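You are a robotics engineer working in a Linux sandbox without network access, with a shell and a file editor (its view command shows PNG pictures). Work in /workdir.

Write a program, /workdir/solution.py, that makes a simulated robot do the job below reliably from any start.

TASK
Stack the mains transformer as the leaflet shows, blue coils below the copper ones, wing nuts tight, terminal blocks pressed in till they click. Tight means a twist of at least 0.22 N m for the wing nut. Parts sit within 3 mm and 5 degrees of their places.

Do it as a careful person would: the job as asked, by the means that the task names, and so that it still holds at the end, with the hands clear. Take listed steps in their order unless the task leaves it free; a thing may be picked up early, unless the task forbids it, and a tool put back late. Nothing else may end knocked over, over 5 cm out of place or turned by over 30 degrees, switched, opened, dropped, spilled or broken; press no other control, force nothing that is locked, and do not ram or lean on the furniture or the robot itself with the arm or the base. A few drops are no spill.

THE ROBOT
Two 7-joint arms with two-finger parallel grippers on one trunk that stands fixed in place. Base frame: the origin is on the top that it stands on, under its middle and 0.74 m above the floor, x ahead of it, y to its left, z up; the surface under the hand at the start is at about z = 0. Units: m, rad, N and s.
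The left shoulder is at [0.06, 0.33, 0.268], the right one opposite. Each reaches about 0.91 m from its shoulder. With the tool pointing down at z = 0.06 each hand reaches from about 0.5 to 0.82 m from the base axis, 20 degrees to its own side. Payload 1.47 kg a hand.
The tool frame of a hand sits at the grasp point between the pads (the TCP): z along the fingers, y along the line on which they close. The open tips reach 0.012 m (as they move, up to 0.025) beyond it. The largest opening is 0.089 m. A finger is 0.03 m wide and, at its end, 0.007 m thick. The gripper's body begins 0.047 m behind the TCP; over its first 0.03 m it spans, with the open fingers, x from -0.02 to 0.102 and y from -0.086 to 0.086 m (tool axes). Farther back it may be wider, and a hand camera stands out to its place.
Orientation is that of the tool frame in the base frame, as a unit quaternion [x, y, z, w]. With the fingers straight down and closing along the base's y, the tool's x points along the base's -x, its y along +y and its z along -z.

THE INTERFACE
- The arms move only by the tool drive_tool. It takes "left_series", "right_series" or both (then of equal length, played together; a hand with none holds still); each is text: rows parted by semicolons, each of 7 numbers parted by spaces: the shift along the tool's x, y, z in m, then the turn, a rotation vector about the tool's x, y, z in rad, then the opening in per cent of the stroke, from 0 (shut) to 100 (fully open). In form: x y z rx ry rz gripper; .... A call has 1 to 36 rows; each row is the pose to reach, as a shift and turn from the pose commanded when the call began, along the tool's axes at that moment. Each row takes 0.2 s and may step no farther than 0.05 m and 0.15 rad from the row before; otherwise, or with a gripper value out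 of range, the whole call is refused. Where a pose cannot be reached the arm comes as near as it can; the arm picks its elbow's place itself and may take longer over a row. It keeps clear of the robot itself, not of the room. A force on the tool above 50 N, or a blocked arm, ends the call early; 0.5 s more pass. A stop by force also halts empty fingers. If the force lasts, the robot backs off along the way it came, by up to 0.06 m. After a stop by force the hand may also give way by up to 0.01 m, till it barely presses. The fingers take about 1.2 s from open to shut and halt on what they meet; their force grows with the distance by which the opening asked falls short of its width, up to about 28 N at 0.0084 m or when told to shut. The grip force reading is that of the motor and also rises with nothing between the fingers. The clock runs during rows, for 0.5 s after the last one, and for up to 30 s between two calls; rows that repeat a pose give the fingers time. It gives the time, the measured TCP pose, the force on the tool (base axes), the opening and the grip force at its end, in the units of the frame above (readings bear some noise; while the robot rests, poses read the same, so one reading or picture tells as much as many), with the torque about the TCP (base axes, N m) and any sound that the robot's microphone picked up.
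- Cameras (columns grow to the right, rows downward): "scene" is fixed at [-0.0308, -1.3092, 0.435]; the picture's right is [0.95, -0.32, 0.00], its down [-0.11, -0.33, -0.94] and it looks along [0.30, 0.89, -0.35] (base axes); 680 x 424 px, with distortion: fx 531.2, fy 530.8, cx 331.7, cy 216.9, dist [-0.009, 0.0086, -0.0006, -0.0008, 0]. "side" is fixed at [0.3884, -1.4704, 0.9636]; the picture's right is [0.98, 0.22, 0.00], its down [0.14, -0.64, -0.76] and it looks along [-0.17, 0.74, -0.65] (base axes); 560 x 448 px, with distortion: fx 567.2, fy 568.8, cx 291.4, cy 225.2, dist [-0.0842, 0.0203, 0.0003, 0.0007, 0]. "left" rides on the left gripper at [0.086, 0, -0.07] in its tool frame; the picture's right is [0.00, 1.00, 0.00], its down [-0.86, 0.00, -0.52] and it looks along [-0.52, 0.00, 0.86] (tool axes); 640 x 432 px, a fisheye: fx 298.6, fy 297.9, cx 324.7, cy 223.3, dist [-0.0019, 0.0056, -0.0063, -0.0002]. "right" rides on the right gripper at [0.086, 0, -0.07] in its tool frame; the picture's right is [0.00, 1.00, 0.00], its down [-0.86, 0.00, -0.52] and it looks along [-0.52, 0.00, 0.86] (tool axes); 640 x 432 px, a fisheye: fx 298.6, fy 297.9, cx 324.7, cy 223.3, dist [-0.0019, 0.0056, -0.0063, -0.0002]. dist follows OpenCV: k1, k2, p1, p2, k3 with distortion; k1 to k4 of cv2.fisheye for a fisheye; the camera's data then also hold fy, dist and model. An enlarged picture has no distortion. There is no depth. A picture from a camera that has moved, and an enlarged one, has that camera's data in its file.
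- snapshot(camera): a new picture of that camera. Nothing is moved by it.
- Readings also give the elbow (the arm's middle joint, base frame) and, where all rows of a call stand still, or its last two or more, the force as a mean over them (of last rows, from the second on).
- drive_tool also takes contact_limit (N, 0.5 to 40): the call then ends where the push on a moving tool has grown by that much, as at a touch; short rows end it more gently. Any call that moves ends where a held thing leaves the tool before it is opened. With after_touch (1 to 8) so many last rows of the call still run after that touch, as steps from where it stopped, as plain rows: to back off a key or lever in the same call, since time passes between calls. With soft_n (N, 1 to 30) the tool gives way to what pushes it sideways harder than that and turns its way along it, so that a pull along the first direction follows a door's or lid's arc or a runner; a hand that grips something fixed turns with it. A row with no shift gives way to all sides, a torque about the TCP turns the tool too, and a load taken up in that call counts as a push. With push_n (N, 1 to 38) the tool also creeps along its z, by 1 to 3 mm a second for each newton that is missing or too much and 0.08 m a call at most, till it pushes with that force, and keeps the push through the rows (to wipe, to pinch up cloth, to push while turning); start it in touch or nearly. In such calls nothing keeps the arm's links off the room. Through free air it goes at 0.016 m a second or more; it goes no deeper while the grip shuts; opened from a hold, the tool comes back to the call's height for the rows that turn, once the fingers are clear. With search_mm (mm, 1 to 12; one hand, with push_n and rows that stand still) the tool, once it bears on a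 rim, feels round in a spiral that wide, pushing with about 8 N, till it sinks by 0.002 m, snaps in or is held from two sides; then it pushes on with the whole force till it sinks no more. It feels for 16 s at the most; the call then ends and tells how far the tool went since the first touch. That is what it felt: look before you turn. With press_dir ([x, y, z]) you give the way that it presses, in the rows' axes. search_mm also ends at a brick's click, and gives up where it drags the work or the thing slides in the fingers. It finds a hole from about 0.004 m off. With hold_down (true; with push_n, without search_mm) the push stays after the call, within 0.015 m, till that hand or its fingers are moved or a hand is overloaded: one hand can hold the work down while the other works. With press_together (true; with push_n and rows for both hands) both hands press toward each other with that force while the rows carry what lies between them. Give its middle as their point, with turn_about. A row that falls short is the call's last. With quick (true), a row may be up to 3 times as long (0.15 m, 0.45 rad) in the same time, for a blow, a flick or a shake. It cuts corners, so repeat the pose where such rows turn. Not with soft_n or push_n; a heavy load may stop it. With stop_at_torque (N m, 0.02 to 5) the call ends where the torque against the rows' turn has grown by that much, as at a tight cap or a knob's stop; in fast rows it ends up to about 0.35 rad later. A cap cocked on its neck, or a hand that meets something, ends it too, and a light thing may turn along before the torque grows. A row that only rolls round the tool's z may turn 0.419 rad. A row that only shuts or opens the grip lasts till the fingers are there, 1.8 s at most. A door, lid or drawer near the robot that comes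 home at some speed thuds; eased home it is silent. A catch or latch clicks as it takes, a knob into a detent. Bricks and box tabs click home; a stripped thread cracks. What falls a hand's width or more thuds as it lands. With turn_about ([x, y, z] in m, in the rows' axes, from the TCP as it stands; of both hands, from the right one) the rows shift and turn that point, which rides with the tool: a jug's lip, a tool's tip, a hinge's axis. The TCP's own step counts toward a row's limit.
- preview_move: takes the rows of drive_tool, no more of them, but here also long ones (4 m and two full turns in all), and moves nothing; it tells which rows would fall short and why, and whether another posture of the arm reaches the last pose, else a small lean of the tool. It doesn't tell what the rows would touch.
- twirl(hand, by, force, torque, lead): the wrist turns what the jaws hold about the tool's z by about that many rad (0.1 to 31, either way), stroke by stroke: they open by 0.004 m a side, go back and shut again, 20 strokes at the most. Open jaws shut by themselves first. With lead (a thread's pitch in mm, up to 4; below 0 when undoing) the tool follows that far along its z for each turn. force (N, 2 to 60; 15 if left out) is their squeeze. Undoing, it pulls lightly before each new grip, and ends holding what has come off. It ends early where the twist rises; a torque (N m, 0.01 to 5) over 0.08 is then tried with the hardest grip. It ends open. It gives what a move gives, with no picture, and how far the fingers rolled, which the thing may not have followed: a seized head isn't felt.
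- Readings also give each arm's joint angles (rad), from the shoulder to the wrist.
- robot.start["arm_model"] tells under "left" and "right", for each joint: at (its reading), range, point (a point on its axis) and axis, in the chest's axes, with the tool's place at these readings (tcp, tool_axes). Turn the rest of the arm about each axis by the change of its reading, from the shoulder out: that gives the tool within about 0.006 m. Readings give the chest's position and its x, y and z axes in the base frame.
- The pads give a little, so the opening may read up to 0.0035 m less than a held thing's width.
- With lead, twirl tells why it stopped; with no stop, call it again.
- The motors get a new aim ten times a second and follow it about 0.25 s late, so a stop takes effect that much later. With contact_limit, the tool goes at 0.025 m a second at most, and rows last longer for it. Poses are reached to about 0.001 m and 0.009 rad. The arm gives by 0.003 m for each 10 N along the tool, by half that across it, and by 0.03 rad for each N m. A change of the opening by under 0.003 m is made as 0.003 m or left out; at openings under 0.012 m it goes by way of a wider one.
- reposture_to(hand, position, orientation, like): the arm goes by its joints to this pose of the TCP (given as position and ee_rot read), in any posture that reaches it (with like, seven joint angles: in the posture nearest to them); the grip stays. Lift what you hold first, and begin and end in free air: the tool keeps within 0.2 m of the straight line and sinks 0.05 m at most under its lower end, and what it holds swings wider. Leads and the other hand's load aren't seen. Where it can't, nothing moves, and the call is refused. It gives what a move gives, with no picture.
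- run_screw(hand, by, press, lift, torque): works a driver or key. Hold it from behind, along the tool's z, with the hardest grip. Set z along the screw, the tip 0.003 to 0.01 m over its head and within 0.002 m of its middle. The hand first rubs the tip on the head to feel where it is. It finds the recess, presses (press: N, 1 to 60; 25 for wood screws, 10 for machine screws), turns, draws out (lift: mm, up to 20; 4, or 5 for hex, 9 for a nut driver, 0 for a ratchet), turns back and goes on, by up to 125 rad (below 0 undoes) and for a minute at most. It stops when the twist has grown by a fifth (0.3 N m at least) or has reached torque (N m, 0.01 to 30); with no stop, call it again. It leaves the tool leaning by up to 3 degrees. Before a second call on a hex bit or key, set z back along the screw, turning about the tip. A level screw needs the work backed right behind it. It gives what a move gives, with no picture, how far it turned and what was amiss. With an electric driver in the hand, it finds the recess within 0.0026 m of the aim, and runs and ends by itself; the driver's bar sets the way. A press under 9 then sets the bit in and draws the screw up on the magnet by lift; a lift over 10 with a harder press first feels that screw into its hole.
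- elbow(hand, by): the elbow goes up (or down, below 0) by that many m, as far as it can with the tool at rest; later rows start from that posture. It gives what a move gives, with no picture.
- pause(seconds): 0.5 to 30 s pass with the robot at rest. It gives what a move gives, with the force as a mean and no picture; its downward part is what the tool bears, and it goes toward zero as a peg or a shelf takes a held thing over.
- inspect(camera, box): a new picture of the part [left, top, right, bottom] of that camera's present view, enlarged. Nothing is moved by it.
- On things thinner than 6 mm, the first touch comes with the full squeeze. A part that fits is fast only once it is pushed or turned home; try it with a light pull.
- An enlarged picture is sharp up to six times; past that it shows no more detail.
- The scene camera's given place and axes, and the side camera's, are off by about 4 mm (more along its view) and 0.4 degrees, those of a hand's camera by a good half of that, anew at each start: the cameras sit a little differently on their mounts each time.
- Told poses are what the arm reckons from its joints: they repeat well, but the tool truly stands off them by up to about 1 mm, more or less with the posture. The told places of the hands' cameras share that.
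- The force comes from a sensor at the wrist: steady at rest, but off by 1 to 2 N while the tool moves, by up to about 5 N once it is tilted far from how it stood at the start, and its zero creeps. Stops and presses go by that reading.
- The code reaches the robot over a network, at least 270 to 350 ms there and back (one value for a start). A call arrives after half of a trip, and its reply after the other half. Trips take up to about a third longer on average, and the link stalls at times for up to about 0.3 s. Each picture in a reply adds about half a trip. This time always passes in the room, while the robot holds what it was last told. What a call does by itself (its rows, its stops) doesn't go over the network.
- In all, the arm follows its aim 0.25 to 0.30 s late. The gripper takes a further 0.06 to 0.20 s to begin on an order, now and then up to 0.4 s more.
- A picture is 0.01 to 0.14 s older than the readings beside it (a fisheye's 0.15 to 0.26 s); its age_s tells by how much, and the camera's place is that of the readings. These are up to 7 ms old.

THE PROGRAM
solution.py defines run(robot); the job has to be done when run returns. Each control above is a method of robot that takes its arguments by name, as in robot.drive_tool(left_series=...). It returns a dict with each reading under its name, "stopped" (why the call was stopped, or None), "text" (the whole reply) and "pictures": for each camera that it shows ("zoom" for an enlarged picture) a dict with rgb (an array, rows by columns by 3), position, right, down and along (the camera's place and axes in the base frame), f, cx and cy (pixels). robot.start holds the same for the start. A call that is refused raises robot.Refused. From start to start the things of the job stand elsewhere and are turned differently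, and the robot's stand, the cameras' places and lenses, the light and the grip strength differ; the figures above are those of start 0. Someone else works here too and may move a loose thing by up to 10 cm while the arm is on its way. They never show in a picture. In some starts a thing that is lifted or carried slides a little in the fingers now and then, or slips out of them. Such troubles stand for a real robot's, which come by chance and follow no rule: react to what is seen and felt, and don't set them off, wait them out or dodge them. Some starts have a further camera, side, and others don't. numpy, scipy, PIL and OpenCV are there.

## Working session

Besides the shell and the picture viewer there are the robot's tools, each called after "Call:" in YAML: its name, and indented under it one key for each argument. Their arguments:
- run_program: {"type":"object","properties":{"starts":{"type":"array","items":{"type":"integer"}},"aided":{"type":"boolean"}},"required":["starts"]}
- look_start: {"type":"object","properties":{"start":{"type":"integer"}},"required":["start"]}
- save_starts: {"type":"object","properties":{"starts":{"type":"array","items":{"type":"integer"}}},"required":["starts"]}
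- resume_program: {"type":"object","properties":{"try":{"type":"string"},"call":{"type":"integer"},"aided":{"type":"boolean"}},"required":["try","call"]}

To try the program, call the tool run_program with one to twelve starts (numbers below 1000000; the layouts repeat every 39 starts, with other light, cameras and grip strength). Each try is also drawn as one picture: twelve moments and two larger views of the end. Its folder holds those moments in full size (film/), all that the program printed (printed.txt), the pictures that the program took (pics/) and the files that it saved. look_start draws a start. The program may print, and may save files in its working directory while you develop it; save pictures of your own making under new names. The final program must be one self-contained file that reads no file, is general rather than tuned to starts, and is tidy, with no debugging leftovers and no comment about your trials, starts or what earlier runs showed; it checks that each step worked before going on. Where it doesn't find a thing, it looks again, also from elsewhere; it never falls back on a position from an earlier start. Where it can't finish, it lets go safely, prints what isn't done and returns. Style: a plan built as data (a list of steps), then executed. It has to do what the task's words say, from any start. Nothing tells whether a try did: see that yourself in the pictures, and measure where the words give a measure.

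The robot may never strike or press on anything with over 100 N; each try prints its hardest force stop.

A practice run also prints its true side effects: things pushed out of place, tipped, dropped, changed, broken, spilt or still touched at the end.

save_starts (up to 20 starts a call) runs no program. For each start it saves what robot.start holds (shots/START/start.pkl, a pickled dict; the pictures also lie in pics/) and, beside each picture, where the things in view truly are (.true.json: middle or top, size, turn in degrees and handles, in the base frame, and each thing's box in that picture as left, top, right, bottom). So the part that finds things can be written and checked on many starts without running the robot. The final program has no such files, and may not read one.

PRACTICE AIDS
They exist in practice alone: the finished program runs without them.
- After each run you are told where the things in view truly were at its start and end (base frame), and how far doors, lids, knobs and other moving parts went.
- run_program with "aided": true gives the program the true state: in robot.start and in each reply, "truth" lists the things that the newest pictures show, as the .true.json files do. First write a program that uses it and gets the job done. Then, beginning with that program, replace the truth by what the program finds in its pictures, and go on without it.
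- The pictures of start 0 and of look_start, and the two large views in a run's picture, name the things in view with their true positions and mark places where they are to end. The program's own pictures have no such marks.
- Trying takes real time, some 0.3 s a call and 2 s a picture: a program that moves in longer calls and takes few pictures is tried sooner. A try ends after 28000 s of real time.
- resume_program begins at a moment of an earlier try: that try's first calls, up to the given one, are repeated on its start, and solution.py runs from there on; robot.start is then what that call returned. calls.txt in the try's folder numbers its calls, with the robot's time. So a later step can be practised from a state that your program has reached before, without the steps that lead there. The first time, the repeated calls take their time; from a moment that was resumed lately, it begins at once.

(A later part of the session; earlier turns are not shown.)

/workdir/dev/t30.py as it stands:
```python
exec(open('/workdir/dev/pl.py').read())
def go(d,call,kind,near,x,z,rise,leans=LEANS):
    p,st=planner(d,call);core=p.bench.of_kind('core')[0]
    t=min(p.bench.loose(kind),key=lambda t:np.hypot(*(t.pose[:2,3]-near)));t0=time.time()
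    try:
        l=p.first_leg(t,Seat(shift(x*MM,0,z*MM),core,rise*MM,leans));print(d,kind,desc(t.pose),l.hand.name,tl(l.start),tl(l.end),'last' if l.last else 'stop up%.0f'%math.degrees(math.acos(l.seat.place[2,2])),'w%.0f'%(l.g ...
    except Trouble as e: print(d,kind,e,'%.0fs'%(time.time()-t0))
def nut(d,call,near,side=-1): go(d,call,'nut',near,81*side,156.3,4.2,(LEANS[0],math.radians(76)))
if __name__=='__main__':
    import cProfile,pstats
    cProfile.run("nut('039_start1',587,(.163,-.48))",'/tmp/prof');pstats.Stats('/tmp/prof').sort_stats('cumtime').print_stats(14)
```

View /workdir/runs/048_start34/film.png

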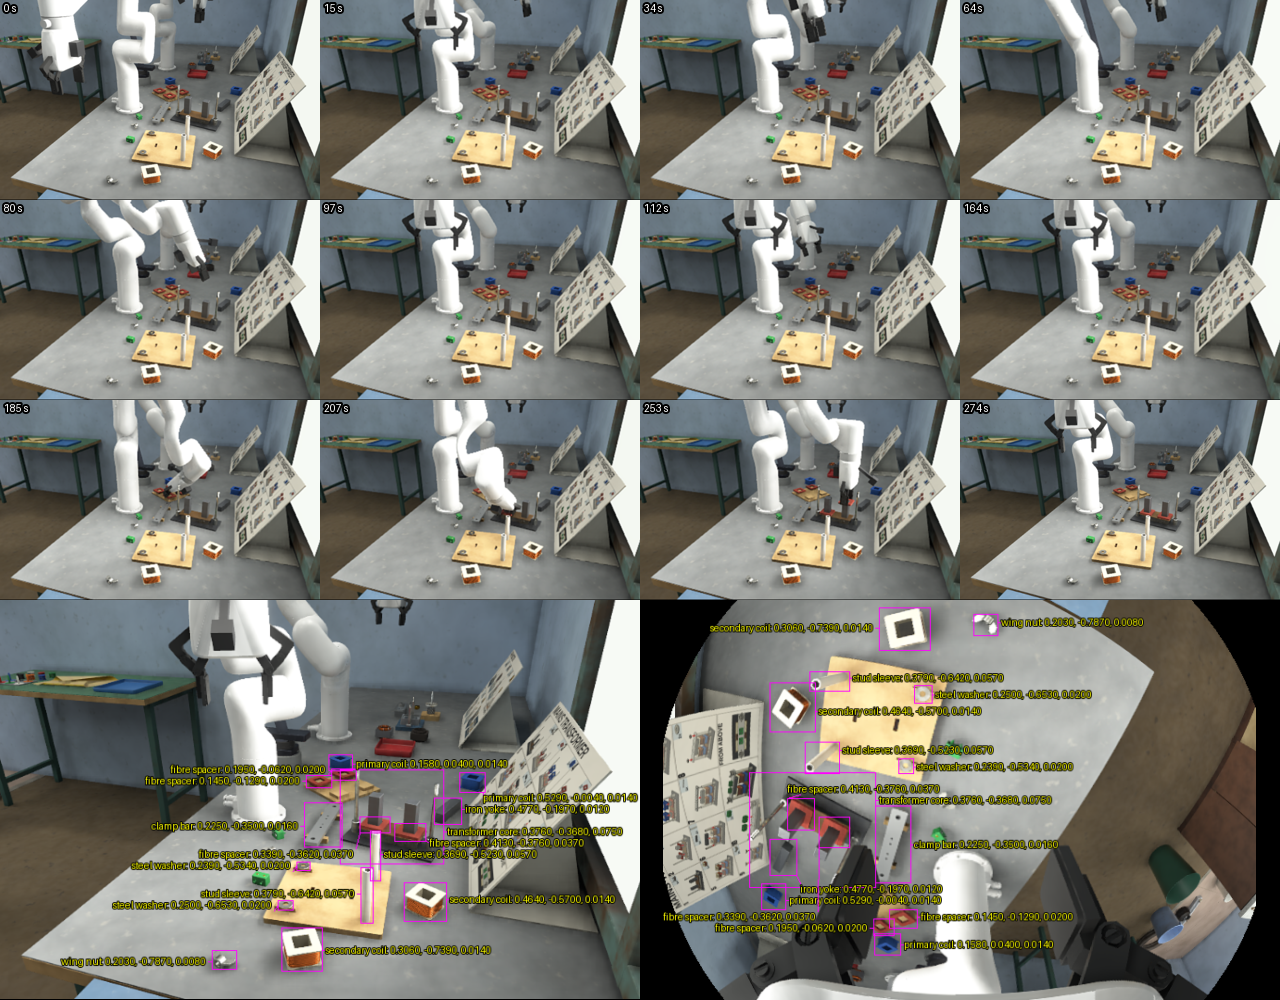

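```bash
cd /workdir; ls; wc -l src/*; cat dev/pl.py; cat dev/anyleg.py
```

```text
all.py
build.py
dev
mont.py
pics
runs
shots
solution.py
src
src_034
src_037
src_038
src_039
src_039b
src_041
src_042
src_043
src_044
src_047
src_048
start0
   147 src/a_geometry.py
   369 src/b_shapes.py
   488 src/c_vision.py
   314 src/d_arm.py
   190 src/e_bench.py
   356 src/f_planner.py
   598 src/g_worker.py
    47 src/h_plan.py
  2509 total
exec(open('/workdir/dev/off.py').read())
class OH:
    def __init__(s,name,start):
        s.name=name;s.arm=Arm(start["arm_model"][name], make_pose(np.transpose(start["chest axes"]), start["chest position"]));s.calibrated=True;s.load=None
def planner(d,call=None):
    f=sorted(glob.glob(f'/workdir/runs/{d}/v/state*.pkl'))[-1] if call is None else f'/workdir/runs/{d}/v/state{call:04d}.pkl'
    st=pickle.load(open(f,'rb'));b=Bench();b.things=[]
    for k,p,f,x in st['things']:
        t=Thing(k,p);b.things.append(t)
        if f:b.fitted[t]=f
    for t,f in b.fitted.items(): b.fitted[t]=Seat(f[0],b.of_kind(f[1])[0])
    b.area=st['area'];b.room.pose=st['room']
    return Planner(b,[OH(n,st['start']) for n in('right','left')]),st
def tl(T): return '(%.1f %.1f %.1f h%.0f l%.0f)'%(*(T[:3,3]*1e3),math.degrees(math.atan2(T[0,1],-T[1,1])),math.degrees(lean_of(T)))
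def why(p,hand,thing,pose,g,placing=False,rise=0):
    tool=pose@g.tool;j,c=hand.arm.solve(tool[None]);out=[tl(tool),'ik %.1f'%c[0],'up %.1f'%hand.arm.solve(raised(tool,.07)[None])[1][0],np.round(j[0],1)]
    for nm,balls in(('hand',moved_balls(tool,hand_balls(g.width+.012))),('link',hand.arm.link_balls(j)[0])):
        r=[(o.kind,round(1e3*min(clearance(balls+np.r_[0,0,h,0],[o]) for h in(0,.035,.07)))) for o in p.bench.obstacles(hand,thing)]
        out+=[nm,[x for x in r if x[1]<3]]
    return out
exec(open('/workdir/dev/t30.py').read().split("if __name__")[0])
def any_(d,call,kind,near):
    p,st=planner(d,call); p.bench.area[0]=-.17
    n=len([t for t in p.bench.fitted if t.kind==kind]); f=[s for name,s in PLAN if name==kind][n]
    seat=Seat(shift(f.x*MM,0,f.z*MM),p.bench.of_kind(f.holder)[0],f.rise*MM,f.leans)
    t=min(p.bench.loose(kind),key=lambda t:np.hypot(*(t.pose[:2,3]-near[:2])))
    if len(near)>2: t.pose=shift(*near[:2],t.pose[2,3])@turn(Z,math.radians(near[2]))
    t0=time.time()
    try:
        l=p.first_leg(t,seat);print(d,kind,desc(t.pose),l.hand.name,tl(l.start),tl(l.end),'last' if l.last else 'stop','w%.0f'%(l.grip.width*1e3),'rough'*l.grip.rough,'%.1f'%l.grip.cost,'%.0fs'%(time.time()-t0),flush=True)
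    except Trouble as e: print(d,kind,e,'%.0fs'%(time.time()-t0))
if __name__=='__main__':
  any_('044_start22',776,'terminal',(.09,-.24))
  any_('044_start22',854,'terminal',(.09,-.24))
  any_('044_start20',253,'copper coil',(-.089,-.145,160))
  any_('044_start62',610,'nut',(.2,-.37))
  any_('044_start62',625,'nut',(.2,-.37))
  any_('044_start24',493,'nut',(.1,-.03))
  any_('044_start24',688,'nut',(.5,-.26))
  any_('044_start24',849,'nut',(.11,-.14))
```

```bash
cd /workdir; cat src/f_planner.py
```

```text
# ---------------------------------------------------------------- choosing grips and routes

LEANS = (math.radians(-32), math.radians(62))
FINGER_ROOM, LET_GO_ROOM = 6 * MM, 3 * MM       # between a pad and the part, going in and coming out
PAD_HALF_WIDTH, TIP_THICKNESS, TIP_CLEAR = 15.5 * MM, 7 * MM, 0.7 * MM
ASLANT = 0.17                                   # how far the closing axis may be off the level
LOOK_HEIGHT, CARRY_HEIGHT, HIGH_UP = 70 * MM, 70 * MM, 0.25
EXTRA_LEG, GOOD_ROUTE, BAD_ROUTE = 1.5, 2.0, 11.0
ALL_ROUND = list(itertools.product(np.arange(24) * math.pi / 12, np.radians(np.arange(-30, 61, 15))))


@dataclass(eq=False)
class Grip:
    tool: np.ndarray        # in the part's frame
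    width: float            # 0 for shut tips that only bear on the part
    cost: float
    rough: bool = False     # whether the part may well shift as the fingers close


@dataclass(eq=False)
class Seat:
    """Where a part is to go. It is lowered the last rise over or into the holder."""
    pose: np.ndarray        # in the frame of the holder, or of the base if there is none
    holder: Thing = None
    rise: float = 0.0
    leans: tuple = LEANS

    @property
    def place(self):
        return self.holder.pose @ self.pose if self.holder else self.pose

    def settled(self, shape):
        """How a part lies once it is let go here; one that can roll will."""
        if self.holder:
            return self.place
        return max(similar_poses(shape, levelled(shape, self.place, 0)), key=lambda each: round(abs(each[2, X]), 2))

    def holds(self, thing):
        """Whether the thing sits in the seat, or is so nearly on a leg or stud that it cannot be elsewhere."""
        miss = (thing.pose - self.place)[:3, 3]
        if thing.shape.spins:
            return np.hypot(*miss[:2]) < 4 * MM and -11 * MM < miss[Z] < 3 * MM and thing.pose[2, Z] > 0.99
        askew = min(angle_between(thing.pose, self.place @ same) for same in thing.shape.alike)
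        sideways, turned = (4 * MM, 0.15) if self.rise else (2 * MM, 0.05)
        return np.linalg.norm(miss / (sideways, sideways, 3 * MM)) < 1 and askew < turned


@dataclass(eq=False)
class Leg:
    """One carry of a part, from where it lies to a seat."""
    thing: Thing
    hand: Hand
    grip: Grip
    seat: Seat
    last: bool
    views: list = ()        # pictures of the seat's holder
    taken_at: np.ndarray = None

    @property
    def start(self):
        return self.thing.pose @ self.grip.tool

    @property
    def end(self):
        return self.seat.place @ self.grip.tool


def best_cover(patch, floors, bite=0.0):
    """Where the middle of the pads' tip goes (tool x, z) for both pads to cover the patch, clear of the floors,
    and how well they do: 1 for all of it, and a little more for going deeper by up to bite."""
    tips = np.dstack(np.meshgrid(np.arange(-16, 16.1, 1), np.arange(-8, 16.1, 0.25))).reshape(-1, 2) * MM
    tips += patch[:, ::2].mean(0)
    for down, depth in floors:
        tips = tips[tips @ down + PAD_HALF_WIDTH * abs(down[0]) <= depth + 1e-6]
    if not len(tips):
        return None, 0.0
    offset = patch[:, ::2] - tips[:, None]
    inside = np.clip(np.minimum(PAD_HALF_WIDTH - abs(offset[..., 0]), -offset[..., 1]) / (3.5 * MM), 0, 1)
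    cover = np.min([inside[:, side * (patch[:, Y] - patch[:, Y].mean()) > -1 * MM].mean(1) for side in (1, -1)], 0)
    cover += 25 * np.clip(tips[:, 1] - patch[:, Z].max() - 3.5 * MM, 0, bite)
    best = np.argmax(cover - 2 * abs(tips[:, 0] - patch[:, X].mean()) - tips[:, 1])
    return tips[best], float(cover[best])


@functools.cache
def grips_of(kind):
    """All ways to hold a part with the closing axis about level and the tips clear of what it lies on."""
    shape, grips = SHAPES[kind], {}
    for faces, sign, angle in ((faces, *way) for faces in shape.pinches
                               for way in itertools.product((1, -1), faces.angles)):
        axis, ahead = sign * faces.axis, np.eye(3)[Z if abs(faces.axis[Z]) < 0.5 else Y]
        frame = make_pose(np.stack([np.cross(axis, ahead), axis, ahead], 1), (0, 0, 0)) @ turn(Y, angle)
        lying = [side @ frame for side in undersides(shape)]
        floors = [(-pose[2, :3:2], pose[2, 3] - abs(pose[2, Y]) * (faces.width / 2 + TIP_THICKNESS) + dip)
                  for pose in lying if abs(pose[2, Y]) < ASLANT and LEANS[0] < lean_of(pose) < LEANS[1]
                  for dip in {-TIP_CLEAR, shape.dip or -TIP_CLEAR}]
        for from_and_to in itertools.combinations_with_replacement(floors, 2):
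            tip, cover = best_cover(to_local(frame, faces.patch), from_and_to, shape.bite)
            if cover > shape.least_cover:
                tool = frame @ shift(tip[0], 0, tip[1] - tip_reach(faces.width))
                if spares(kind, tool, faces.width):
                    grips[np.round(tool, 5).tobytes()] = Grip(tool, faces.width, 2.5 * (1 - cover) + faces.cost)
    return list(grips.values())


def spares(kind, tool, width):
    """Whether the open hand keeps clear of the part."""
    return clearance(moved_balls(tool, hand_balls(width + 2 * FINGER_ROOM)), [Thing(kind, np.eye(4))]) > 2 * MM


def rough_grips(thing, shallow):
    """Pinches from all round on whatever lies between the pads, with the tips that far above the part's
    lowest point. They serve only to move it out of a corner."""
    grips = []
    points = skin_of(thing.shape, thing.pose)
    depth = thing.pose[2, 3] - points[:, Z].min() - shallow
    for heading, lean in ALL_ROUND:
        frame = tool_pose(thing.pose[:3, 3], heading, lean)
        local = to_local(frame, points)
        local = local[np.linalg.norm(local, axis=1) < 0.06]
        tip, cover = best_cover(local, [(-frame[2, :3:2], depth)])
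        if cover > 0.08:
            across = local[(abs(local[:, X] - tip[0]) < PAD_HALF_WIDTH) & (local[:, Z] < tip[1] + 2 * MM), Y]
            width = 2 * MM * math.ceil(np.ptp(across) / (2 * MM))
            middle = (across.min() + across.max()) / 2
            tool = inverse(thing.pose) @ frame @ shift(tip[0], middle, tip[1] - tip_reach(width))
            if width < STROKE - 2 * FINGER_ROOM and spares(thing.kind, tool, width):
                grips.append(Grip(tool, width, 2.5 * (1 - cover), True))
    narrowest = min((grip.width for grip in grips), default=0)
    return [replace(grip, cost=grip.cost + min(14 * (grip.width / narrowest - 1), 6)) for grip in grips]


def touches(thing):
    """Ways for the shut finger tips to bear on top of a part, so as to slide it. A nut is apt to roll away."""
    middle = to_world(thing.pose, np.average(thing.shape.inner, 0, thing.shape.bulk))
    top = (*middle[:2], skin_of(thing.shape, thing.pose)[:, Z].max())
    tools = [tool_pose(top, heading, lean) @ shift(PAD_HALF_WIDTH * np.sign(lean), 0, -tip_reach(0))
             for heading, lean in ALL_ROUND]
    return [Grip(inverse(thing.pose) @ tool, 0.0, 10.0 * thing.shape.spins, True) for tool in tools]


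class Planner:
    """Finds the hand, the grip and the stops by which a part gets to its seat."""

    def __init__(self, bench, hands):
        self.bench, self.hands = bench, hands
        self.failed = []        # hands and the tool poses at which they had no luck
        self.corners = []       # places from which parts had to be moved first

    def tool_costs(self, hand, tools, width, thing, pose, rise, placing):
        """What speaks against working at the tool poses, coming down from above (inf: impossible)."""
        joints, costs = hand.arm.solve_many(tools)
        for other, tool in self.failed:
            if other is hand:
                costs += 2 * (np.linalg.norm((tools - tool)[:, :3] * (0.1, 0.1, 0.1, 1), axis=(1, 2)) < 0.045)
        good = np.flatnonzero(np.isfinite(costs))
        if len(good):
            tools, top = tools[good], rise + (LOOK_HEIGHT / 2 if placing else LOOK_HEIGHT)
            obstacles, floor = self.bench.obstacles(hand, thing), floor_of(thing.shape, pose) + 1.5 * MM
            room, way = LET_GO_ROOM if placing else FINGER_ROOM, np.c_[way_up(tools), np.zeros(len(tools))][:, None]
            balls = moved_balls(tools, np.vstack([tip_balls(width), hand_balls(width + 2 * room)]))
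            balls = np.hstack([balls, hand.arm.link_balls(joints[good])]) + thing.shape.dip * placing * way
            under = clearance(balls, obstacles, below=floor)
            beside = np.min([clearance(balls + height * way, obstacles, above=floor)
                             for height in np.linspace(0, top, 2 + int(top / 0.025))], 0)
            squeeze = np.maximum(-0.6 * MM - under, 1.5 * MM - beside)
            costs[good] += (0.5 * hand.arm.solve_many(raised(tools, top, way[:, 0, :3]))[1]
                            + 1.8 * abs(lean_of(tools)) + 2 * abs(tools[:, 2, Y])
                            + np.clip(1 - beside / (12 * MM), 0, 1) + (squeeze > 0) * (6 + squeeze / MM))
            costs[good[squeeze > (0 if placing else 2 * MM)]] = np.inf
        return costs

    def costs(self, thing, poses, placing, rise=0.0, allowed=LEANS, grips=None):
        """Costs by pose, hand and grip of taking the thing from, or putting it in, each of the poses."""
        grips = grips or grips_of(thing.kind)
        widths = np.array([grip.width for grip in grips])
        tools = np.array(poses)[:, None] @ np.array([grip.tool for grip in grips])
        leans = lean_of(tools)
        usable = ((abs(tools[..., 2, Y]) < ASLANT + slant_of(thing.shape, poses[-1]))
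                  & (leans > allowed[0] - 0.03) & (leans < allowed[1] + 0.03))
        costs = np.full((len(self.hands), *usable.shape), np.inf)
        for width in set(widths[usable.any(0)]):
            chosen = usable & (widths == width)
            first, back = alike_among(tools[chosen], 0.2 * MM)
            for k, hand in enumerate(self.hands):
                costs[k, chosen] = self.tool_costs(hand, tools[chosen][first], width, thing, poses[0], rise,
                                                   placing)[back]
        return costs.swapaxes(0, 1) + [grip.cost / 2 for grip in grips]

    def stops(self, thing, seat, sides):
        """Groups of seats in which the thing could wait for another grip, the likeliest first."""
        groups = []
        for board in self.bench.of_kind("board") if thing.kind == "terminal" else []:
            for side in (1, -1):
                slot = shift(0, side * 35 * MM, BOARD_TOP + 8 * MM)
                if clearance(np.r_[(board.pose @ slot)[:3, 3], 0.02][None], self.bench.besides(board, thing)) > 0:
                    groups.append([Seat(slot @ turn(Z, angle), board, 7 * MM) for angle in (0, math.pi)])
        halfway = (thing.pose[:2, 3] + 2 * seat.place[:2, 3]) / 3
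        for spot in itertools.islice(self.bench.free_spots(thing, halfway), 12):
            groups.append([Seat(spot @ turn(Z, k * math.pi / 6) @ side) for side in sides for k in range(12)])
        shunned = self.corners + [tool for _, tool in self.failed]
        return sorted(groups, key=lambda group: sum(gap_between(group[0].place, pose) < 0.08 for pose in shunned))

    def leg(self, thing, costs, seat, last):
        hand, grip = np.unravel_index(costs.argmin(), costs.shape)
        return Leg(thing, self.hands[hand], grips_of(thing.kind)[grip], seat, last)

    def first_leg(self, thing, seat):
        """The first leg of the cheapest route, of up to four legs, from where the thing is to the seat."""
        start = self.costs(thing, [thing.pose], False)[0]
        seats = [replace(seat, pose=seat.pose @ same)
                 for same in (symmetries(12) if thing.shape.spins else thing.shape.alike)]
        ends = self.costs(thing, [each.place for each in seats], True, seat.rise, seat.leans)
        if np.isinf(ends).all():
            raise GiveUp(f"no hand can reach the {thing.kind}'s place")
        direct = (start + ends).min((1, 2))
        best, leg = direct.min(), self.leg(thing, start + ends[direct.argmin()], seats[direct.argmin()], True)
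        stops, puts, takes = [], ends[:0], ends[:0]
        for count, group in enumerate(self.stops(thing, seat, standing_poses(thing.shape))):
            if best < GOOD_ROUTE + 1.5 * count or np.isinf(start).all():
                break
            stops += group
            puts = np.vstack([puts, self.costs(thing, [stop.place for stop in group], True, group[0].rise)])
            takes = np.vstack([takes, self.costs(thing, [stop.settled(thing.shape) for stop in group], False)])
            onward = ends.min(0)        # by hand and grip, from holding the thing to its seat
            for _ in range(3):
                by_stop = puts + EXTRA_LEG + (takes + onward).min((1, 2), keepdims=True)
                onward = np.minimum(onward, by_stop.min(0))
            routes = (start + by_stop).min((1, 2))
            if routes.min() < best:
                index = routes.argmin()
                best, leg = routes[index], self.leg(thing, start + by_stop[index], stops[index], False)
        with contextlib.suppress(Lost):
            taking = start[self.hands.index(leg.hand), grips_of(thing.kind).index(leg.grip)]
            if np.isinf(best) or best > BAD_ROUTE and taking > BAD_ROUTE / 2:
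                return self.out_of_corner(thing, seat)
        if np.isinf(best):
            raise Lost(f"no hand can take the {thing.kind} as it seems to lie")
        return leg

    def out_of_corner(self, thing, seat):
        """A leg that gets the thing into the open, by sliding it or with any grip that gets at it."""
        self.corners.append(thing.pose)
        height = 2 * (thing.pose[2, 3] - lowest_of(thing.shape, thing.pose))
        rough = [rough_grips(thing, TIP_CLEAR + share * height) for share in (0, 0.3, 0.55)]
        options = [(grips, self.costs(thing, [thing.pose], False, grips=grips)[0])
                   for grips in (grips_of(thing.kind), touches(thing), *rough) if grips]
        for grips, start in sorted(options, key=lambda option: option[1].min() + 2 * option[0][0].rough):
            with contextlib.suppress(GiveUp):
                if grips[0].width:
                    return self.to_stop(thing, thing.pose, seat, grips, start)
                return self.slide(thing, grips, start)
        raise Lost(f"no hand gets at the {thing.kind}")

    def slide(self, thing, grips, start):
        """A leg that slides the thing to where it can be taken, and pushes nothing else on the way."""
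        skin = np.pad(skin_of(thing.shape, np.eye(4)), ((0, 0), (0, 1)))
        others, floor = [*self.bench.besides(thing), self.bench.room], floor_of(thing.shape, thing.pose) + 1.5 * MM
        ways = [turn(Z, k * math.pi / 8)[:2, X] * far for k in range(16) for far in (0.035, 0.07)]
        tracks = np.array([[shift(*share * way) @ thing.pose for share in np.linspace(0, 1, 9)] for way in ways])
        rooms = clearance(moved_balls(tracks, skin), others, above=floor)
        free = (rooms.min(1) > min(rooms[0, 0], 2 * MM) - 0.5 * MM) & [self.bench.covers(end) for end in tracks[:, -1]]
        if free.any() and np.isfinite(start).any():
            middles, ends = tracks[free, 4], tracks[free, -1]
            again = np.minimum(self.costs(thing, ends, False).min((1, 2)), BAD_ROUTE) - rooms[free, -1] / (15 * MM)
            on_the_way = np.maximum(*(self.costs(thing, poses, False, grips=grips) for poses in (middles, ends)))
            costs = start + on_the_way / 2 + again[:, None, None]
            end, hand, grip = np.unravel_index(costs.argmin(), costs.shape)
            if np.isfinite(costs.min()):
                return Leg(thing, self.hands[hand], grips[grip], Seat(ends[end]), False)
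        raise GiveUp(f"the {thing.kind} cannot be slid away")

    def to_stop(self, thing, taken_at, seat, grips, start):
        """A leg that just sets the thing down elsewhere; start has the costs by hand and grip of holding it."""
        as_taken = make_pose(taken_at[:3, :3], (0, 0, taken_at[2, 3] - lowest_of(thing.shape, taken_at)))
        sides = [*standing_poses(thing.shape) * (not grips[0].rough), as_taken]
        legs = []
        for group in self.stops(thing, seat, sides) if np.isfinite(start).any() else []:
            costs = start + self.costs(thing, [stop.place for stop in group], True, group[0].rise, grips=grips)
            if np.isfinite(costs.min()):
                again = self.costs(thing, [stop.settled(thing.shape) for stop in group], False).min((1, 2))
                costs += np.minimum(again, BAD_ROUTE)[:, None, None]
                stop, hand, grip = np.unravel_index(costs.argmin(), costs.shape)
                legs.append((costs.min() + 0.3 * len(legs),
                             Leg(thing, self.hands[hand], grips[grip], group[stop], False, taken_at=taken_at)))
                if costs.min() - start.min() < GOOD_ROUTE + 1.5 * len(legs):
                    break
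        if not legs:
            raise GiveUp(f"there is no way to set the {thing.kind} down elsewhere")
        return min(legs, key=lambda entry: entry[0])[1]

    def way_out(self, leg):
        """A leg that sets the hand's load down with the grip that it has."""
        start = np.array([[0 if hand is leg.hand else np.inf] for hand in self.hands])
        return self.to_stop(leg.thing, leg.taken_at, leg.seat, [leg.grip], start)

    def hands_for(self, place):
        """The hands, first the one that is more at ease pointing straight down on the place."""
        def cost(hand):
            radius, bearing = polar(place, hand.arm.base)[:2]
            tools = np.array([raised(tool_pose(place[:3, 3], bearing), height) for height in (0.02, 0.07)])
            return min(hand.arm.solve(tools)[1].sum(), 9 + radius) - 0.5 * hand.calibrated
        return sorted(self.hands, key=cost)

    def are_free(self, hand, poses):
        """For each pose, whether the hand can be there, clear of all things."""
        joints, costs = hand.arm.solve(poses)
        balls = np.hstack([moved_balls(poses, hand.balls()), hand.arm.link_balls(joints)])
        return np.isfinite(costs) & (clearance(balls, self.bench.obstacles(hand, hand.load)) > 2 * MM)

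    def forearm_room(self, hand):
        """How far the forearm, held as it is now, would be from all things once the hand has come down."""
        balls = hand.arm.link_balls(hand.joints[None])[0] - (0, 0, LOOK_HEIGHT, 0)
        return clearance(balls, self.bench.besides(hand.load)[1:])

    def retreat(self, hand, goal):
        """A way to one side and up, for a hand that cannot simply rise; the side toward the goal comes first."""
        start, ahead = hand.aim, math.atan2(*(goal - hand.aim)[1::-1, 3])
        upright = tool_pose(start[:3, 3], heading_of(start))
        for step, angle, pose in itertools.product((0.08, 0.16), (0, 0.9, -0.9, 1.8, -1.8, math.pi), (start, upright)):
            aside = shift(step * math.cos(ahead + angle), step * math.sin(ahead + angle)) @ pose
            poses = between(start, aside) + between(aside, raised(aside, max(HIGH_UP + 0.03 - aside[2, 3], 0.02)))
            if self.are_free(hand, np.array(poses)).all() and hand.would_reach(poses):
                return poses
        return []

    def path(self, hand, end, onward=()):
        """A swing of the wrist round the arm's base, high enough above all things, to the end pose."""
        balls, obstacles = hand.balls(), self.bench.obstacles(hand, hand.load)
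        paths = []
        for bulge in (0.0, -0.08, 0.08, -0.16, 0.16, -0.28):
            poses = hand.arc_to(end, bulge)
            count, shares = len(poses), np.linspace(0, 1, len(poses))
            spread = moved_balls(poses, balls)
            lowest = (spread[..., 2] - spread[..., 3]).min(1)
            lifts = np.maximum(CARRY_HEIGHT - lowest, 0) if count > 3 else np.zeros(count)
            margins = np.clip(np.minimum(shares, 1 - shares) * count * 6 * MM, 1 * MM, 18 * MM)
            for _ in range(16):
                spread = moved_balls(np.array([raised(*pair) for pair in zip(poses, lifts)]), balls)
                blocked = clearance(spread, obstacles) < margins
                lifts += 0.02 * blocked
                if not blocked.any():
                    break
            heights = np.pad(poses[:, 2, 3] + lifts, 1, mode="edge")
            poses[:, 2, 3] = np.max([heights[:-2], heights[1:-1], heights[2:]], 0)
            joints, costs = hand.arm.solve(poses[1:])
            if not blocked.any() and clearance(hand.arm.link_balls(joints), obstacles[:-1]).min() > 0:
                paths.append((min(costs.max(), 9) + 10 * lifts.max() + 2 * abs(bulge), [*poses, end]))
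                if paths[-1][0] < 1.2:
                    break
        for _, poses in sorted(paths, key=lambda entry: entry[0]):
            if hand.would_reach([*poses, *onward]):
                return poses
        return None
```

```bash
cd /workdir; cat src/e_bench.py; cat src/h_plan.py; sed -n 1,140p src/d_arm.py
```

```text
# ---------------------------------------------------------------- what lies on the bench

# For each kind: how many there are, and the heights (mm) of what it may be laid out on.
KIT = {"board": (1, [0]), "bar": (1, [12]), "spacer": (4, [17]), "blue coil": (2, [0]), "copper coil": (2, [0]),
       "sleeve": (2, [10]), "washer": (2, [18]), "yoke": (1, [0]), "terminal": (2, [0, 10]), "nut": (2, [0, 10])}
LANDMARKS = ("bar", "spacer", "blue coil")
BENCH_HALF_WIDTH, SMALL = 0.56, 40 * MM
FOUND_SUPPORT, FOUND_COLOUR = 0.4, 0.45
ROUND_A_SPOT = (8 * MM, 8 * MM, 0, 0, 0, math.pi)


def overlap(one, other):
    return np.concatenate([np.maximum(one[:2], other[:2]), np.minimum(one[2:], other[2:])])


def square_about(pose, half):
    return np.concatenate([pose[:2, 3] - half, pose[:2, 3] + half])


def distinct(things):
    """The things by falling score, less those that lie within a better one."""
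    kept = []
    for thing in sorted(things, key=lambda thing: -thing.score):
        if all(gap_between(thing.pose, other.pose) > min(thing.shape.radius, 20 * MM) for other in kept):
            kept.append(thing)
    return kept


class Bench:
    """The things that have been found, and where."""

    def __init__(self):
        self.things = [Thing("robot", np.eye(4))]
        self.fitted = {}        # the parts that are in place, with their seats
        self.room = Thing("room", np.eye(4))
        self.area = np.array([-0.17, -1.05, 0.7, 0.7])

    def of_kind(self, kind):
        return [thing for thing in self.things if thing.kind == kind]

    def loose(self, kind):
        return [thing for thing in self.of_kind(kind) if thing not in self.fitted]

    def besides(self, *left_out):
        return [thing for thing in self.things if thing not in left_out]

    def covers(self, pose):
        return (pose[:2, 3] > self.area[:2]).all() and (pose[:2, 3] < self.area[2:]).all()

    def obstacles(self, hand, *left_out):
        return self.besides(*left_out) + [self.room, Thing("parked arm", shift(hand.arm.base[0], -hand.arm.base[1]))]

    def floor_under(self, point):
        """The height of the highest low top of a holder under the point."""
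        column = np.array([(point[0], point[1], z) for z in np.arange(40, -1, -1) * MM])
        gaps = np.min([distance_to(thing.shape.solids, to_local(thing.pose, column))
                       for thing in self.things if not thing.shape.pinches], 0)
        return float(column[gaps < 0.5 * MM, 2].max(initial=0.0))

    def judged(self, kind, pose, picture):
        pose = refine(SHAPES[kind], pose, [picture], self.things, reach=3 * MM)
        return Thing(kind, pose, support(SHAPES[kind], pose, [picture], self.things))

    def candidates(self, kind, floor, picture):
        """Things of the kind in the picture, laid out on the floor: the bench, their own holder or the board."""
        shape, strip = SHAPES[kind], picture.camera[1, 3] + np.array([-9, -0.22, 9, 0.22])
        area = overlap(overlap(self.area, picture.footprint()), strip)
        for board in self.of_kind("board") if floor and not shape.holder else []:
            area = overlap(area, square_about(board.pose, board.shape.radius))
        for pose in detect(kind, floor, picture, area, self.things, 8) if min(area[2:] - area[:2]) > 0.02 else []:
            borne = shape.holder or bool(floor) == bool(self.floor_under(pose[:3, 3]))
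            if borne and face_colour(shape, pose, picture, self.things) > FOUND_COLOUR / 2:
                thing = self.judged(kind, pose, picture)
                if thing.score > FOUND_SUPPORT and face_colour(shape, thing.pose, picture, self.things) > FOUND_COLOUR:
                    yield thing

    def find(self, kind, count, pictures, floors):
        """The likeliest things of the kind, as they are laid out on one of the floors."""
        found = distinct([thing for picture in pictures * bool(count) for floor in floors
                          for thing in self.candidates(kind, floor * MM, picture)])[:count + 4]
        for thing in found:
            views = [self.judged(kind, thing.pose, picture).score for picture in pictures
                     if picture.shows(thing, self.things)]
            thing.score = float(np.mean([thing.score, *views]))
        return [thing for thing in distinct(found)[:count] if thing.score > FOUND_SUPPORT]

    def clash(self, shape, pose):
        """How much of a thing would lie within the bench or the known things."""
        def depths(points):
            gaps = [distance_to(thing.shape.solids, to_local(thing.pose, points)) for thing in self.things]
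            return -np.min([points[:, Z], *gaps], 0)

        return (2 * np.mean(depths(to_world(pose, shape.edges[:, :3])) > 2.5 * MM)
                + np.average(depths(to_world(pose, shape.inner)) > 1.2 * MM, weights=shape.bulk))

    def weighed(self, kind, pose, pictures, play):
        """The thing, fitted to the pictures; it scores less where it is hidden, in other things or off colour."""
        shape = SHAPES[kind]
        pose = refine(shape, pose, pictures, self.things, play, reach=4 * MM)
        shown, in_all = (sum(len(picture.visible_edges(shape, pose, others)) for picture in pictures)
                         for others in (self.things, []))
        clash = min(self.clash(shape, raised(pose, doubt)) for doubt in (0, 5 * pictures[0].pixel_size(pose[:3, 3])))
        known = any(np.linalg.norm((twin.pose - pose)[:3, 3]) < 11 * MM for twin in self.of_kind(kind))
        off_colour = max(FOUND_COLOUR - body_colour(shape, pose, pictures, self.things), 0) * (shape.colour != "grey")
        score = support(shape, pose, pictures, self.things) * min(2.5 * shown / (in_all + 1), 1)
        return Thing(kind, pose, score - clash - known - off_colour)

    def guesses(self, kind, near, pictures):
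        """Where a thing may have fallen or been moved to from the pose near, the likeliest first."""
        shape = SHAPES[kind]
        if shape.radius < SMALL:
            spots = busy_spots(kind, pictures, square_about(near, 0.2), self.things)
            found = [pose for spot in itertools.islice(spots, 6 if shape.colour == "grey" else 4)
                     for pose in search(kind, pictures, spot, [0.6 * shape.radius + 4 * MM] * 3, self.things, 2, 1.25)]
        else:
            found = search(kind, pictures, np.array([*near[:2, 3], 0.08]), (0.15, 0.15, 0.08), self.things, 8, 1.5)
        things = [self.weighed(kind, pose, pictures, LOOSE) for pose in found]
        below = max((self.weighed(kind, raised(near, -drop), pictures, LOOSE)
                     for drop in np.arange(0, max(near[2, 3], MM), 6 * MM)), key=lambda each: each.score)
        return distinct([replace(below, score=below.score + 0.15), *things])

    def locate(self, kind, guess, pictures):
        """The best fit of a thing that may lie any way at all, near the guess."""
        def best_of(poses):
            return max((self.weighed(kind, pose, pictures, LOOSE) for pose in poses), key=lambda each: each.score)

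        shape = SHAPES[kind]
        thing = best_of([guess, *search(kind, pictures, guess[:3, 3], [24 * MM] * 3, self.things, 4)])
        thing = best_of([thing.pose, sweep(shape, thing.pose, pictures, self.things, (0, 0, 0, 0, 0, math.pi), 2 * MM)])
        if thing.score < 0.85 * shape.crisp:
            foot = shift(*thing.pose[:2, 3], self.floor_under(thing.pose[:3, 3]))
            thing = best_of([thing.pose, *(sweep(shape, foot @ side.pose, pictures, self.things, ROUND_A_SPOT, 2 * MM)
                                           for side in shape.rests)])
        levers = np.r_[1, 1, 1, np.hypot(np.roll(shape.half_sizes, 1), np.roll(shape.half_sizes, 2))]
        for nudge in np.random.default_rng(0).normal(size=(40, 6)) * 3 * MM / levers:
            if thing.score < 0.9:
                thing = max(thing, best_of([thing.pose @ from_twist(nudge)]), key=lambda each: each.score)
        thing = best_of([thing.pose @ other for other in (np.eye(4), *shape.similar)])
        floor = floor_of(shape, thing.pose)
        flat = self.weighed(kind, levelled(shape, thing.pose, floor), pictures, ON_TOP)
        if flat.score < thing.score - 0.04 and slant_of(shape, thing.pose) * shape.radius > 2.5 * MM:
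            return replace(thing, pose=self.grounded(shape, thing.pose))
        return replace(flat, pose=self.grounded(shape, flat.pose), score=max(flat.score, thing.score))

    def grounded(self, shape, pose):
        """The pose, set on the known floor if it is nearly there; pictures tell heights poorly."""
        gap = lowest_of(shape, pose) - self.floor_under(pose[:3, 3])
        return raised(pose, -gap * (abs(gap) < 3.5 * MM))

    def find_core(self, pictures):
        self.things += self.find("core", 1, pictures, [0])
        if not self.of_kind("core"):
            return False
        middle = self.of_kind("core")[0].pose[1, 3]
        self.room.pose = shift(y=middle)
        self.area[1::2] = middle - BENCH_HALF_WIDTH, middle + BENCH_HALF_WIDTH
        shape = SHAPES["leaflet"]
        near = [picture for picture in pictures if abs(picture.camera[1, 3] - middle) < 0.45]
        pose = sweep(shape, shift(0.51, middle) @ shape.rests[0].pose, near, [], (0.08, 0.25, 0, 0, 0, 0.2), 6 * MM)
        self.things.append(Thing("leaflet", refine(shape, pose, near, [], ON_TOP, reach=8 * MM)))
        return True

    def find_kit(self, kinds, pictures):
        """Looks for what is missing of the kinds, as they are laid out; tells whether all are there now."""
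        for kind in kinds:
            shape, (count, floors) = SHAPES[kind], KIT[kind]
            for thing in self.find(kind, count - len(self.of_kind(kind)), pictures, floors):
                self.things.append(thing)
                if shape.holder:
                    self.things.append(Thing(shape.holder, raised(thing.pose, -thing.pose[2, 3])))
            for board in self.of_kind("board"):
                if sum(side * np.sign(to_local(board.pose, thing.pose[:3, 3])[Y])
                       for name, side in (("sleeve", 1), ("washer", -1)) for thing in self.of_kind(name)) < 0:
                    board.pose = board.pose @ turn(Z, math.pi)
        return all(len(self.of_kind(kind)) == KIT[kind][0] for kind in kinds)

    def free_spots(self, thing, near):
        """Bare places on the bench for the thing, spread out, the best first."""
        xs, ys = np.arange(0.14, 0.52, 0.02), np.arange(self.area[1] + 0.1, self.area[3] - 0.1, 0.02)
        points = np.array(list(itertools.product(xs, ys, [5 * MM])))
        room = np.min([distance_to(t.shape.solids, to_local(t.pose, points)) for t in self.besides(thing)], 0)
        room -= thing.shape.radius
        cost = np.linalg.norm(points[:, :2] - near, axis=1) + 5 * np.clip(0.06 - room, 0, None)
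        cost[room < 15 * MM] = np.inf
        while np.isfinite(cost.min()):
            best = points[cost.argmin()]
            cost[np.linalg.norm(points - best, axis=1) < 0.09] = np.inf
            yield shift(best[0], best[1])


# ---------------------------------------------------------------- the leaflet's steps

@dataclass
class Fit:
    """Bring a part to its seat."""
    kind: str
    x: float            # the part's middle along its holder (mm)
    z: float            # and its height (mm)
    rise: float         # how far it is lowered over its leg or stud (mm)
    finish: callable = Worker.put
    holder: str = "core"
    leans: tuple = LEANS

    def __call__(self, worker):
        holder = worker.bench.of_kind(self.holder)[0]
        worker.fit(self.kind, Seat(shift(self.x * MM, 0, self.z * MM), holder, self.rise * MM, self.leans), self.finish)


def pair(kind, x, bottom, height, over):
    return [(kind, Fit(kind, side * x, bottom + height / 2, over - bottom)) for side in (1, -1)]


PLAN = [
    ("finding the parts", Worker.find_everything),
    *pair("spacer", LEG, PLATE_TOP, 6, LEG_TOP),
    *pair("blue coil", LEG, PLATE_TOP + 6, 28, LEG_TOP),
    *pair("spacer", LEG, PLATE_TOP + 34, 6, LEG_TOP),
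    *pair("copper coil", LEG, PLATE_TOP + 40, 28, LEG_TOP),
    ("yoke", Fit("yoke", 0, LEG_TOP + 12, 0)),
    *pair("sleeve", STUD, COLLAR_TOP, 94, STUD_TOP),
    ("bar", Fit("bar", 0, BAR_TOP - 4, STUD_TOP - BAR_TOP + 8)),
    *pair("washer", STUD, BAR_TOP, 3, STUD_TOP),
    *(("nut", Fit("nut", side * STUD, STUD_TOP + 6.3, 4.2, leans=(LEANS[0], math.radians(76)))) for side in (1, -1)),
    ("tightening the nuts", Worker.retighten),
    *(("terminal", Fit("terminal", side * SOCKET, 4 + 8, 7, Worker.plug, "bar", (0, 0))) for side in (1, -1)),
]


def run(robot):
    worker, done = Worker(robot), 0
    try:
        for _, step in PLAN:
            step(worker)
            done += 1
    except Exception as trouble:      # whatever stops the work, the hands must still let go and come clear
        print(f"Stopped: {trouble}. Not done: {', '.join(name for name, _ in PLAN[done:])}.")
    worker.withdraw()
# ---------------------------------------------------------------- arms and hands

STROKE, EMPTY = 0.0887, 1.2 * MM
ROW_SHIFT, ROW_TURN, ROWS_A_CALL = 0.045, 0.135, 36
JOINT_MARGIN, WRIST = 0.08, 0.25     # the wrist lies about that far behind the TCP
STRETCHED = 0.638                    # from the shoulder to the wrist
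FAR = 30 * MM


def polar(poses, base):
    """Radius and bearing from an arm's base, height, bearing less heading, and lean."""
    x, y = poses[..., 0, 3] - base[0], poses[..., 1, 3] - base[1]
    bearing = np.arctan2(y, x)
    twist = wrapped(bearing - heading_of(poses))
    return np.stack([np.hypot(x, y), bearing, poses[..., 2, 3], twist, lean_of(poses)], -1)


def heading_of(poses):
    return np.arctan2(poses[..., 0, 1], -poses[..., 1, 1])


def lean_of(poses):
    return np.arctan2(poses[..., 2, 0], -poses[..., 2, 2])


def from_polar(place, base):
    radius, bearing, height, twist, lean = place
    position = (base[0] + radius * math.cos(bearing), base[1] + radius * math.sin(bearing), height)
    return tool_pose(position, bearing - twist, lean)


class Arm:
    """The joints of one arm, to judge beforehand which poses it reaches in comfort."""

    def __init__(self, model, chest):
        axes, points = np.array(model["axis"]) @ chest[:3, :3].T, to_world(chest, np.array(model["point"]))
        self.at, self.base, self.hand_side = np.array(model["at"]), points[0], round(axes[0, 2])
        self.low, self.high = (np.array(model["range"]) + (JOINT_MARGIN, -JOINT_MARGIN)).T
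        self.tool = chest @ make_pose(np.transpose(model["tool_axes"]), model["tcp"])
        self.axes, self.points = np.c_[axes, np.zeros(7)], np.c_[points, np.ones(7)]
        self.screws = np.zeros((7, 4, 4))
        self.screws[:, :3, :3] = np.cross(np.eye(3), axes[:, None])
        self.screws[:, :3, 3] = np.cross(points, axes)

    def forward(self, joints):
        """Tool poses, and each joint's axis and a point on it."""
        frames, axes, points = np.tile(np.eye(4), (len(joints), 1, 1)), [], []
        for k, screw in enumerate(self.screws):
            axes.append(frames[:, :3] @ self.axes[k])
            points.append(frames[:, :3] @ self.points[k])
            angle = (joints[:, k] - self.at[k])[:, None, None]
            frames = frames @ (np.eye(4) + np.sin(angle) * screw + (1 - np.cos(angle)) * (screw @ screw))
        return frames @ self.tool, np.stack(axes, 1), np.stack(points, 1)

    def solve(self, poses):
        """Joint angles for the poses, and a cost that grows near the limits (inf: out of reach)."""
        place = polar(poses @ shift(z=-WRIST), self.base)
        joints = np.tile([0.0, 0.2, 0.0, 2.0, 0.0, 1.0, 0.0], (len(poses), 1))
        joints[:, 0], joints[:, 6] = self.hand_side * place[:, 1], self.hand_side * place[:, 3]
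        freedom = np.array([1, 1, 0.25, 1, 1, 1, 1])
        for _ in range(24):
            tools, axes, points = self.forward(joints)
            turns = Rotation.from_matrix(poses[:, :3, :3] @ tools[:, :3, :3].swapaxes(1, 2)).as_rotvec()
            miss = np.c_[poses[:, :3, 3] - tools[:, :3, 3], 0.3 * turns]
            rates = np.dstack([np.cross(axes, tools[:, None, :3, 3] - points), 0.3 * axes]) * freedom[:, None]
            step = (rates @ np.linalg.solve(rates.swapaxes(1, 2) @ rates + 2e-4 * np.eye(6), miss[..., None]))[..., 0]
            step /= np.maximum(1, abs(step).max(1, keepdims=True) / 0.35)
            joints = np.clip(joints + step * freedom, self.low, self.high)
        room = np.minimum(joints - self.low, self.high - joints).min(1)
        stretch = np.linalg.norm(points[:, 5] - self.base, axis=1)
        cost = (0.6 * np.clip(1 - room / 0.3, 0, 1) + np.clip((stretch - 0.6) / 0.04, 0, 2)
                + 0.3 * abs(joints[:, 2]) + 0.2 * joints[:, 4] ** 2 + 0.03 * joints[:, 6] ** 2)
        return joints, np.where((np.linalg.norm(miss, axis=1) < 1.5 * MM) & (stretch < STRETCHED), cost, np.inf)

    def solve_many(self, poses):
        """The same, solving only one of the poses that lie close together."""
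        first, back = alike_among(poses, (0.1, 0.1, 0.1, 0.012))
        return tuple(result[back] for result in self.solve(poses[first]))

    def link_balls(self, joints):
        """Balls (x, y, z, radius) round the wrist and forearm."""
        points = self.forward(joints)[2]
        shares = np.array([0.0, 0.25, 0.5])[:, None]
        middles = points[:, None, 5] * (1 - shares) + points[:, None, 3] * shares
        return np.dstack([middles, np.full(middles.shape[:2], (0.085, 0.07, 0.075))])


def tip_balls(opening):
    """Balls (x, y, z, radius) that fill the finger tips, in the tool frame."""
    y, tip = opening / 2 / MM, tip_reach(opening) / MM
    half = [(x, y + out, tip - 1.2, 1.2) for x in (-14.3, -7, 0, 7, 14.3) for out in (1.2, 5.8)]
    half += [(x, y + 3.5, tip - back, 3.5) for x in (-12, -4, 4, 12) for back in (6, 13)]
    return np.vstack([half, np.multiply(half, (1, -1, 1, 1))]) * MM


def hand_balls(opening):
    """Balls that fill fingers, body and camera."""
    y, tip = opening / 2 / MM, tip_reach(opening) / MM
    half = [(x, y + 3.5, tip - back, 3.5) for x in (-12, 12) for back in (22, 31, 40)]
    half += [(x, y + 7, tip - back, 7) for x in (-4, 4) for back in (21, 32, 43)]
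    half += [(x, y + out, tip - back, 13) for x in (-3, 3) for out, back in ((12, 53), (24, 65), (36, 79))]
    half += [(x, y, -53, 6) for x in (-15.5, -5, 5, 15.5, 24) for y in (4, 12, 21, 31)]
    half += [(0, 11, -68, 20), (0, 32, -68, 20), (0, 26, -95, 28), (0, 15, -140, 40),
             (-42, 10, -105, 16), (-42, 10, -122, 16)]
    middle = [(93, 0, -83, 25), (50, 0, -122, 12), (64, 0, -112, 12), (78, 0, -103, 12),
              (0, 0, -190, 54), (0, 0, -255, 78)]
    return np.vstack([tip_balls(opening), np.vstack([half, np.multiply(half, (1, -1, 1, 1)), middle]) * MM])


def load_balls(shape):
    """Balls that fill a carried part, in its own frame."""
    radius = max(shape.half_sizes.min(), 7 * MM)
    ticks = [np.linspace(-1, 1, math.ceil(half / radius)) * max(half - radius, 0) for half in shape.half_sizes]
    return np.array([(*middle, 1.3 * radius) for middle in itertools.product(*ticks)])


def moved_balls(poses, balls):
    middles = balls[..., :3] @ poses[..., :3, :3].swapaxes(-1, -2) + poses[..., None, :3, 3]
    return np.concatenate([middles, np.broadcast_to(balls[..., 3:], (*middles.shape[:-1], 1))], -1)


def clearance(balls, things, above=-np.inf, below=np.inf):
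    """The least distance, up to FAR, of each set of balls from the solids whose tops lie in a range."""
    flat = np.ascontiguousarray(balls.reshape(-1, 4).T)
    gaps, lows, highs = np.full(flat.shape[1], FAR), flat[:3] - flat[3] - FAR, flat[:3] + flat[3] + FAR
    for thing in things:
        solids = thing.shape.solids
        middles, halves = to_world(thing.pose, solids[:, :3]), solids[:, 3:6] @ abs(thing.pose[:3, :3].T)
        chosen = (above < (middles + halves)[:, Z]) & ((middles + halves)[:, Z] <= below)
        if chosen.any():
            low, high = (middles - halves)[chosen].min(0)[:, None], (middles + halves)[chosen].max(0)[:, None]
            near = np.flatnonzero(((highs > low) & (lows < high)).all(0))
            if len(near):
                local = to_local(thing.pose, flat[:3, near].T)
                gaps[near] = np.minimum(gaps[near], distance_to(solids[chosen], local) - flat[3, near])
    return gaps.reshape(balls.shape[:-1]).min(-1)


def between(start, end, shift_step=ROW_SHIFT, turn_step=ROW_TURN):
    """Evenly spaced poses after start up to end."""
```

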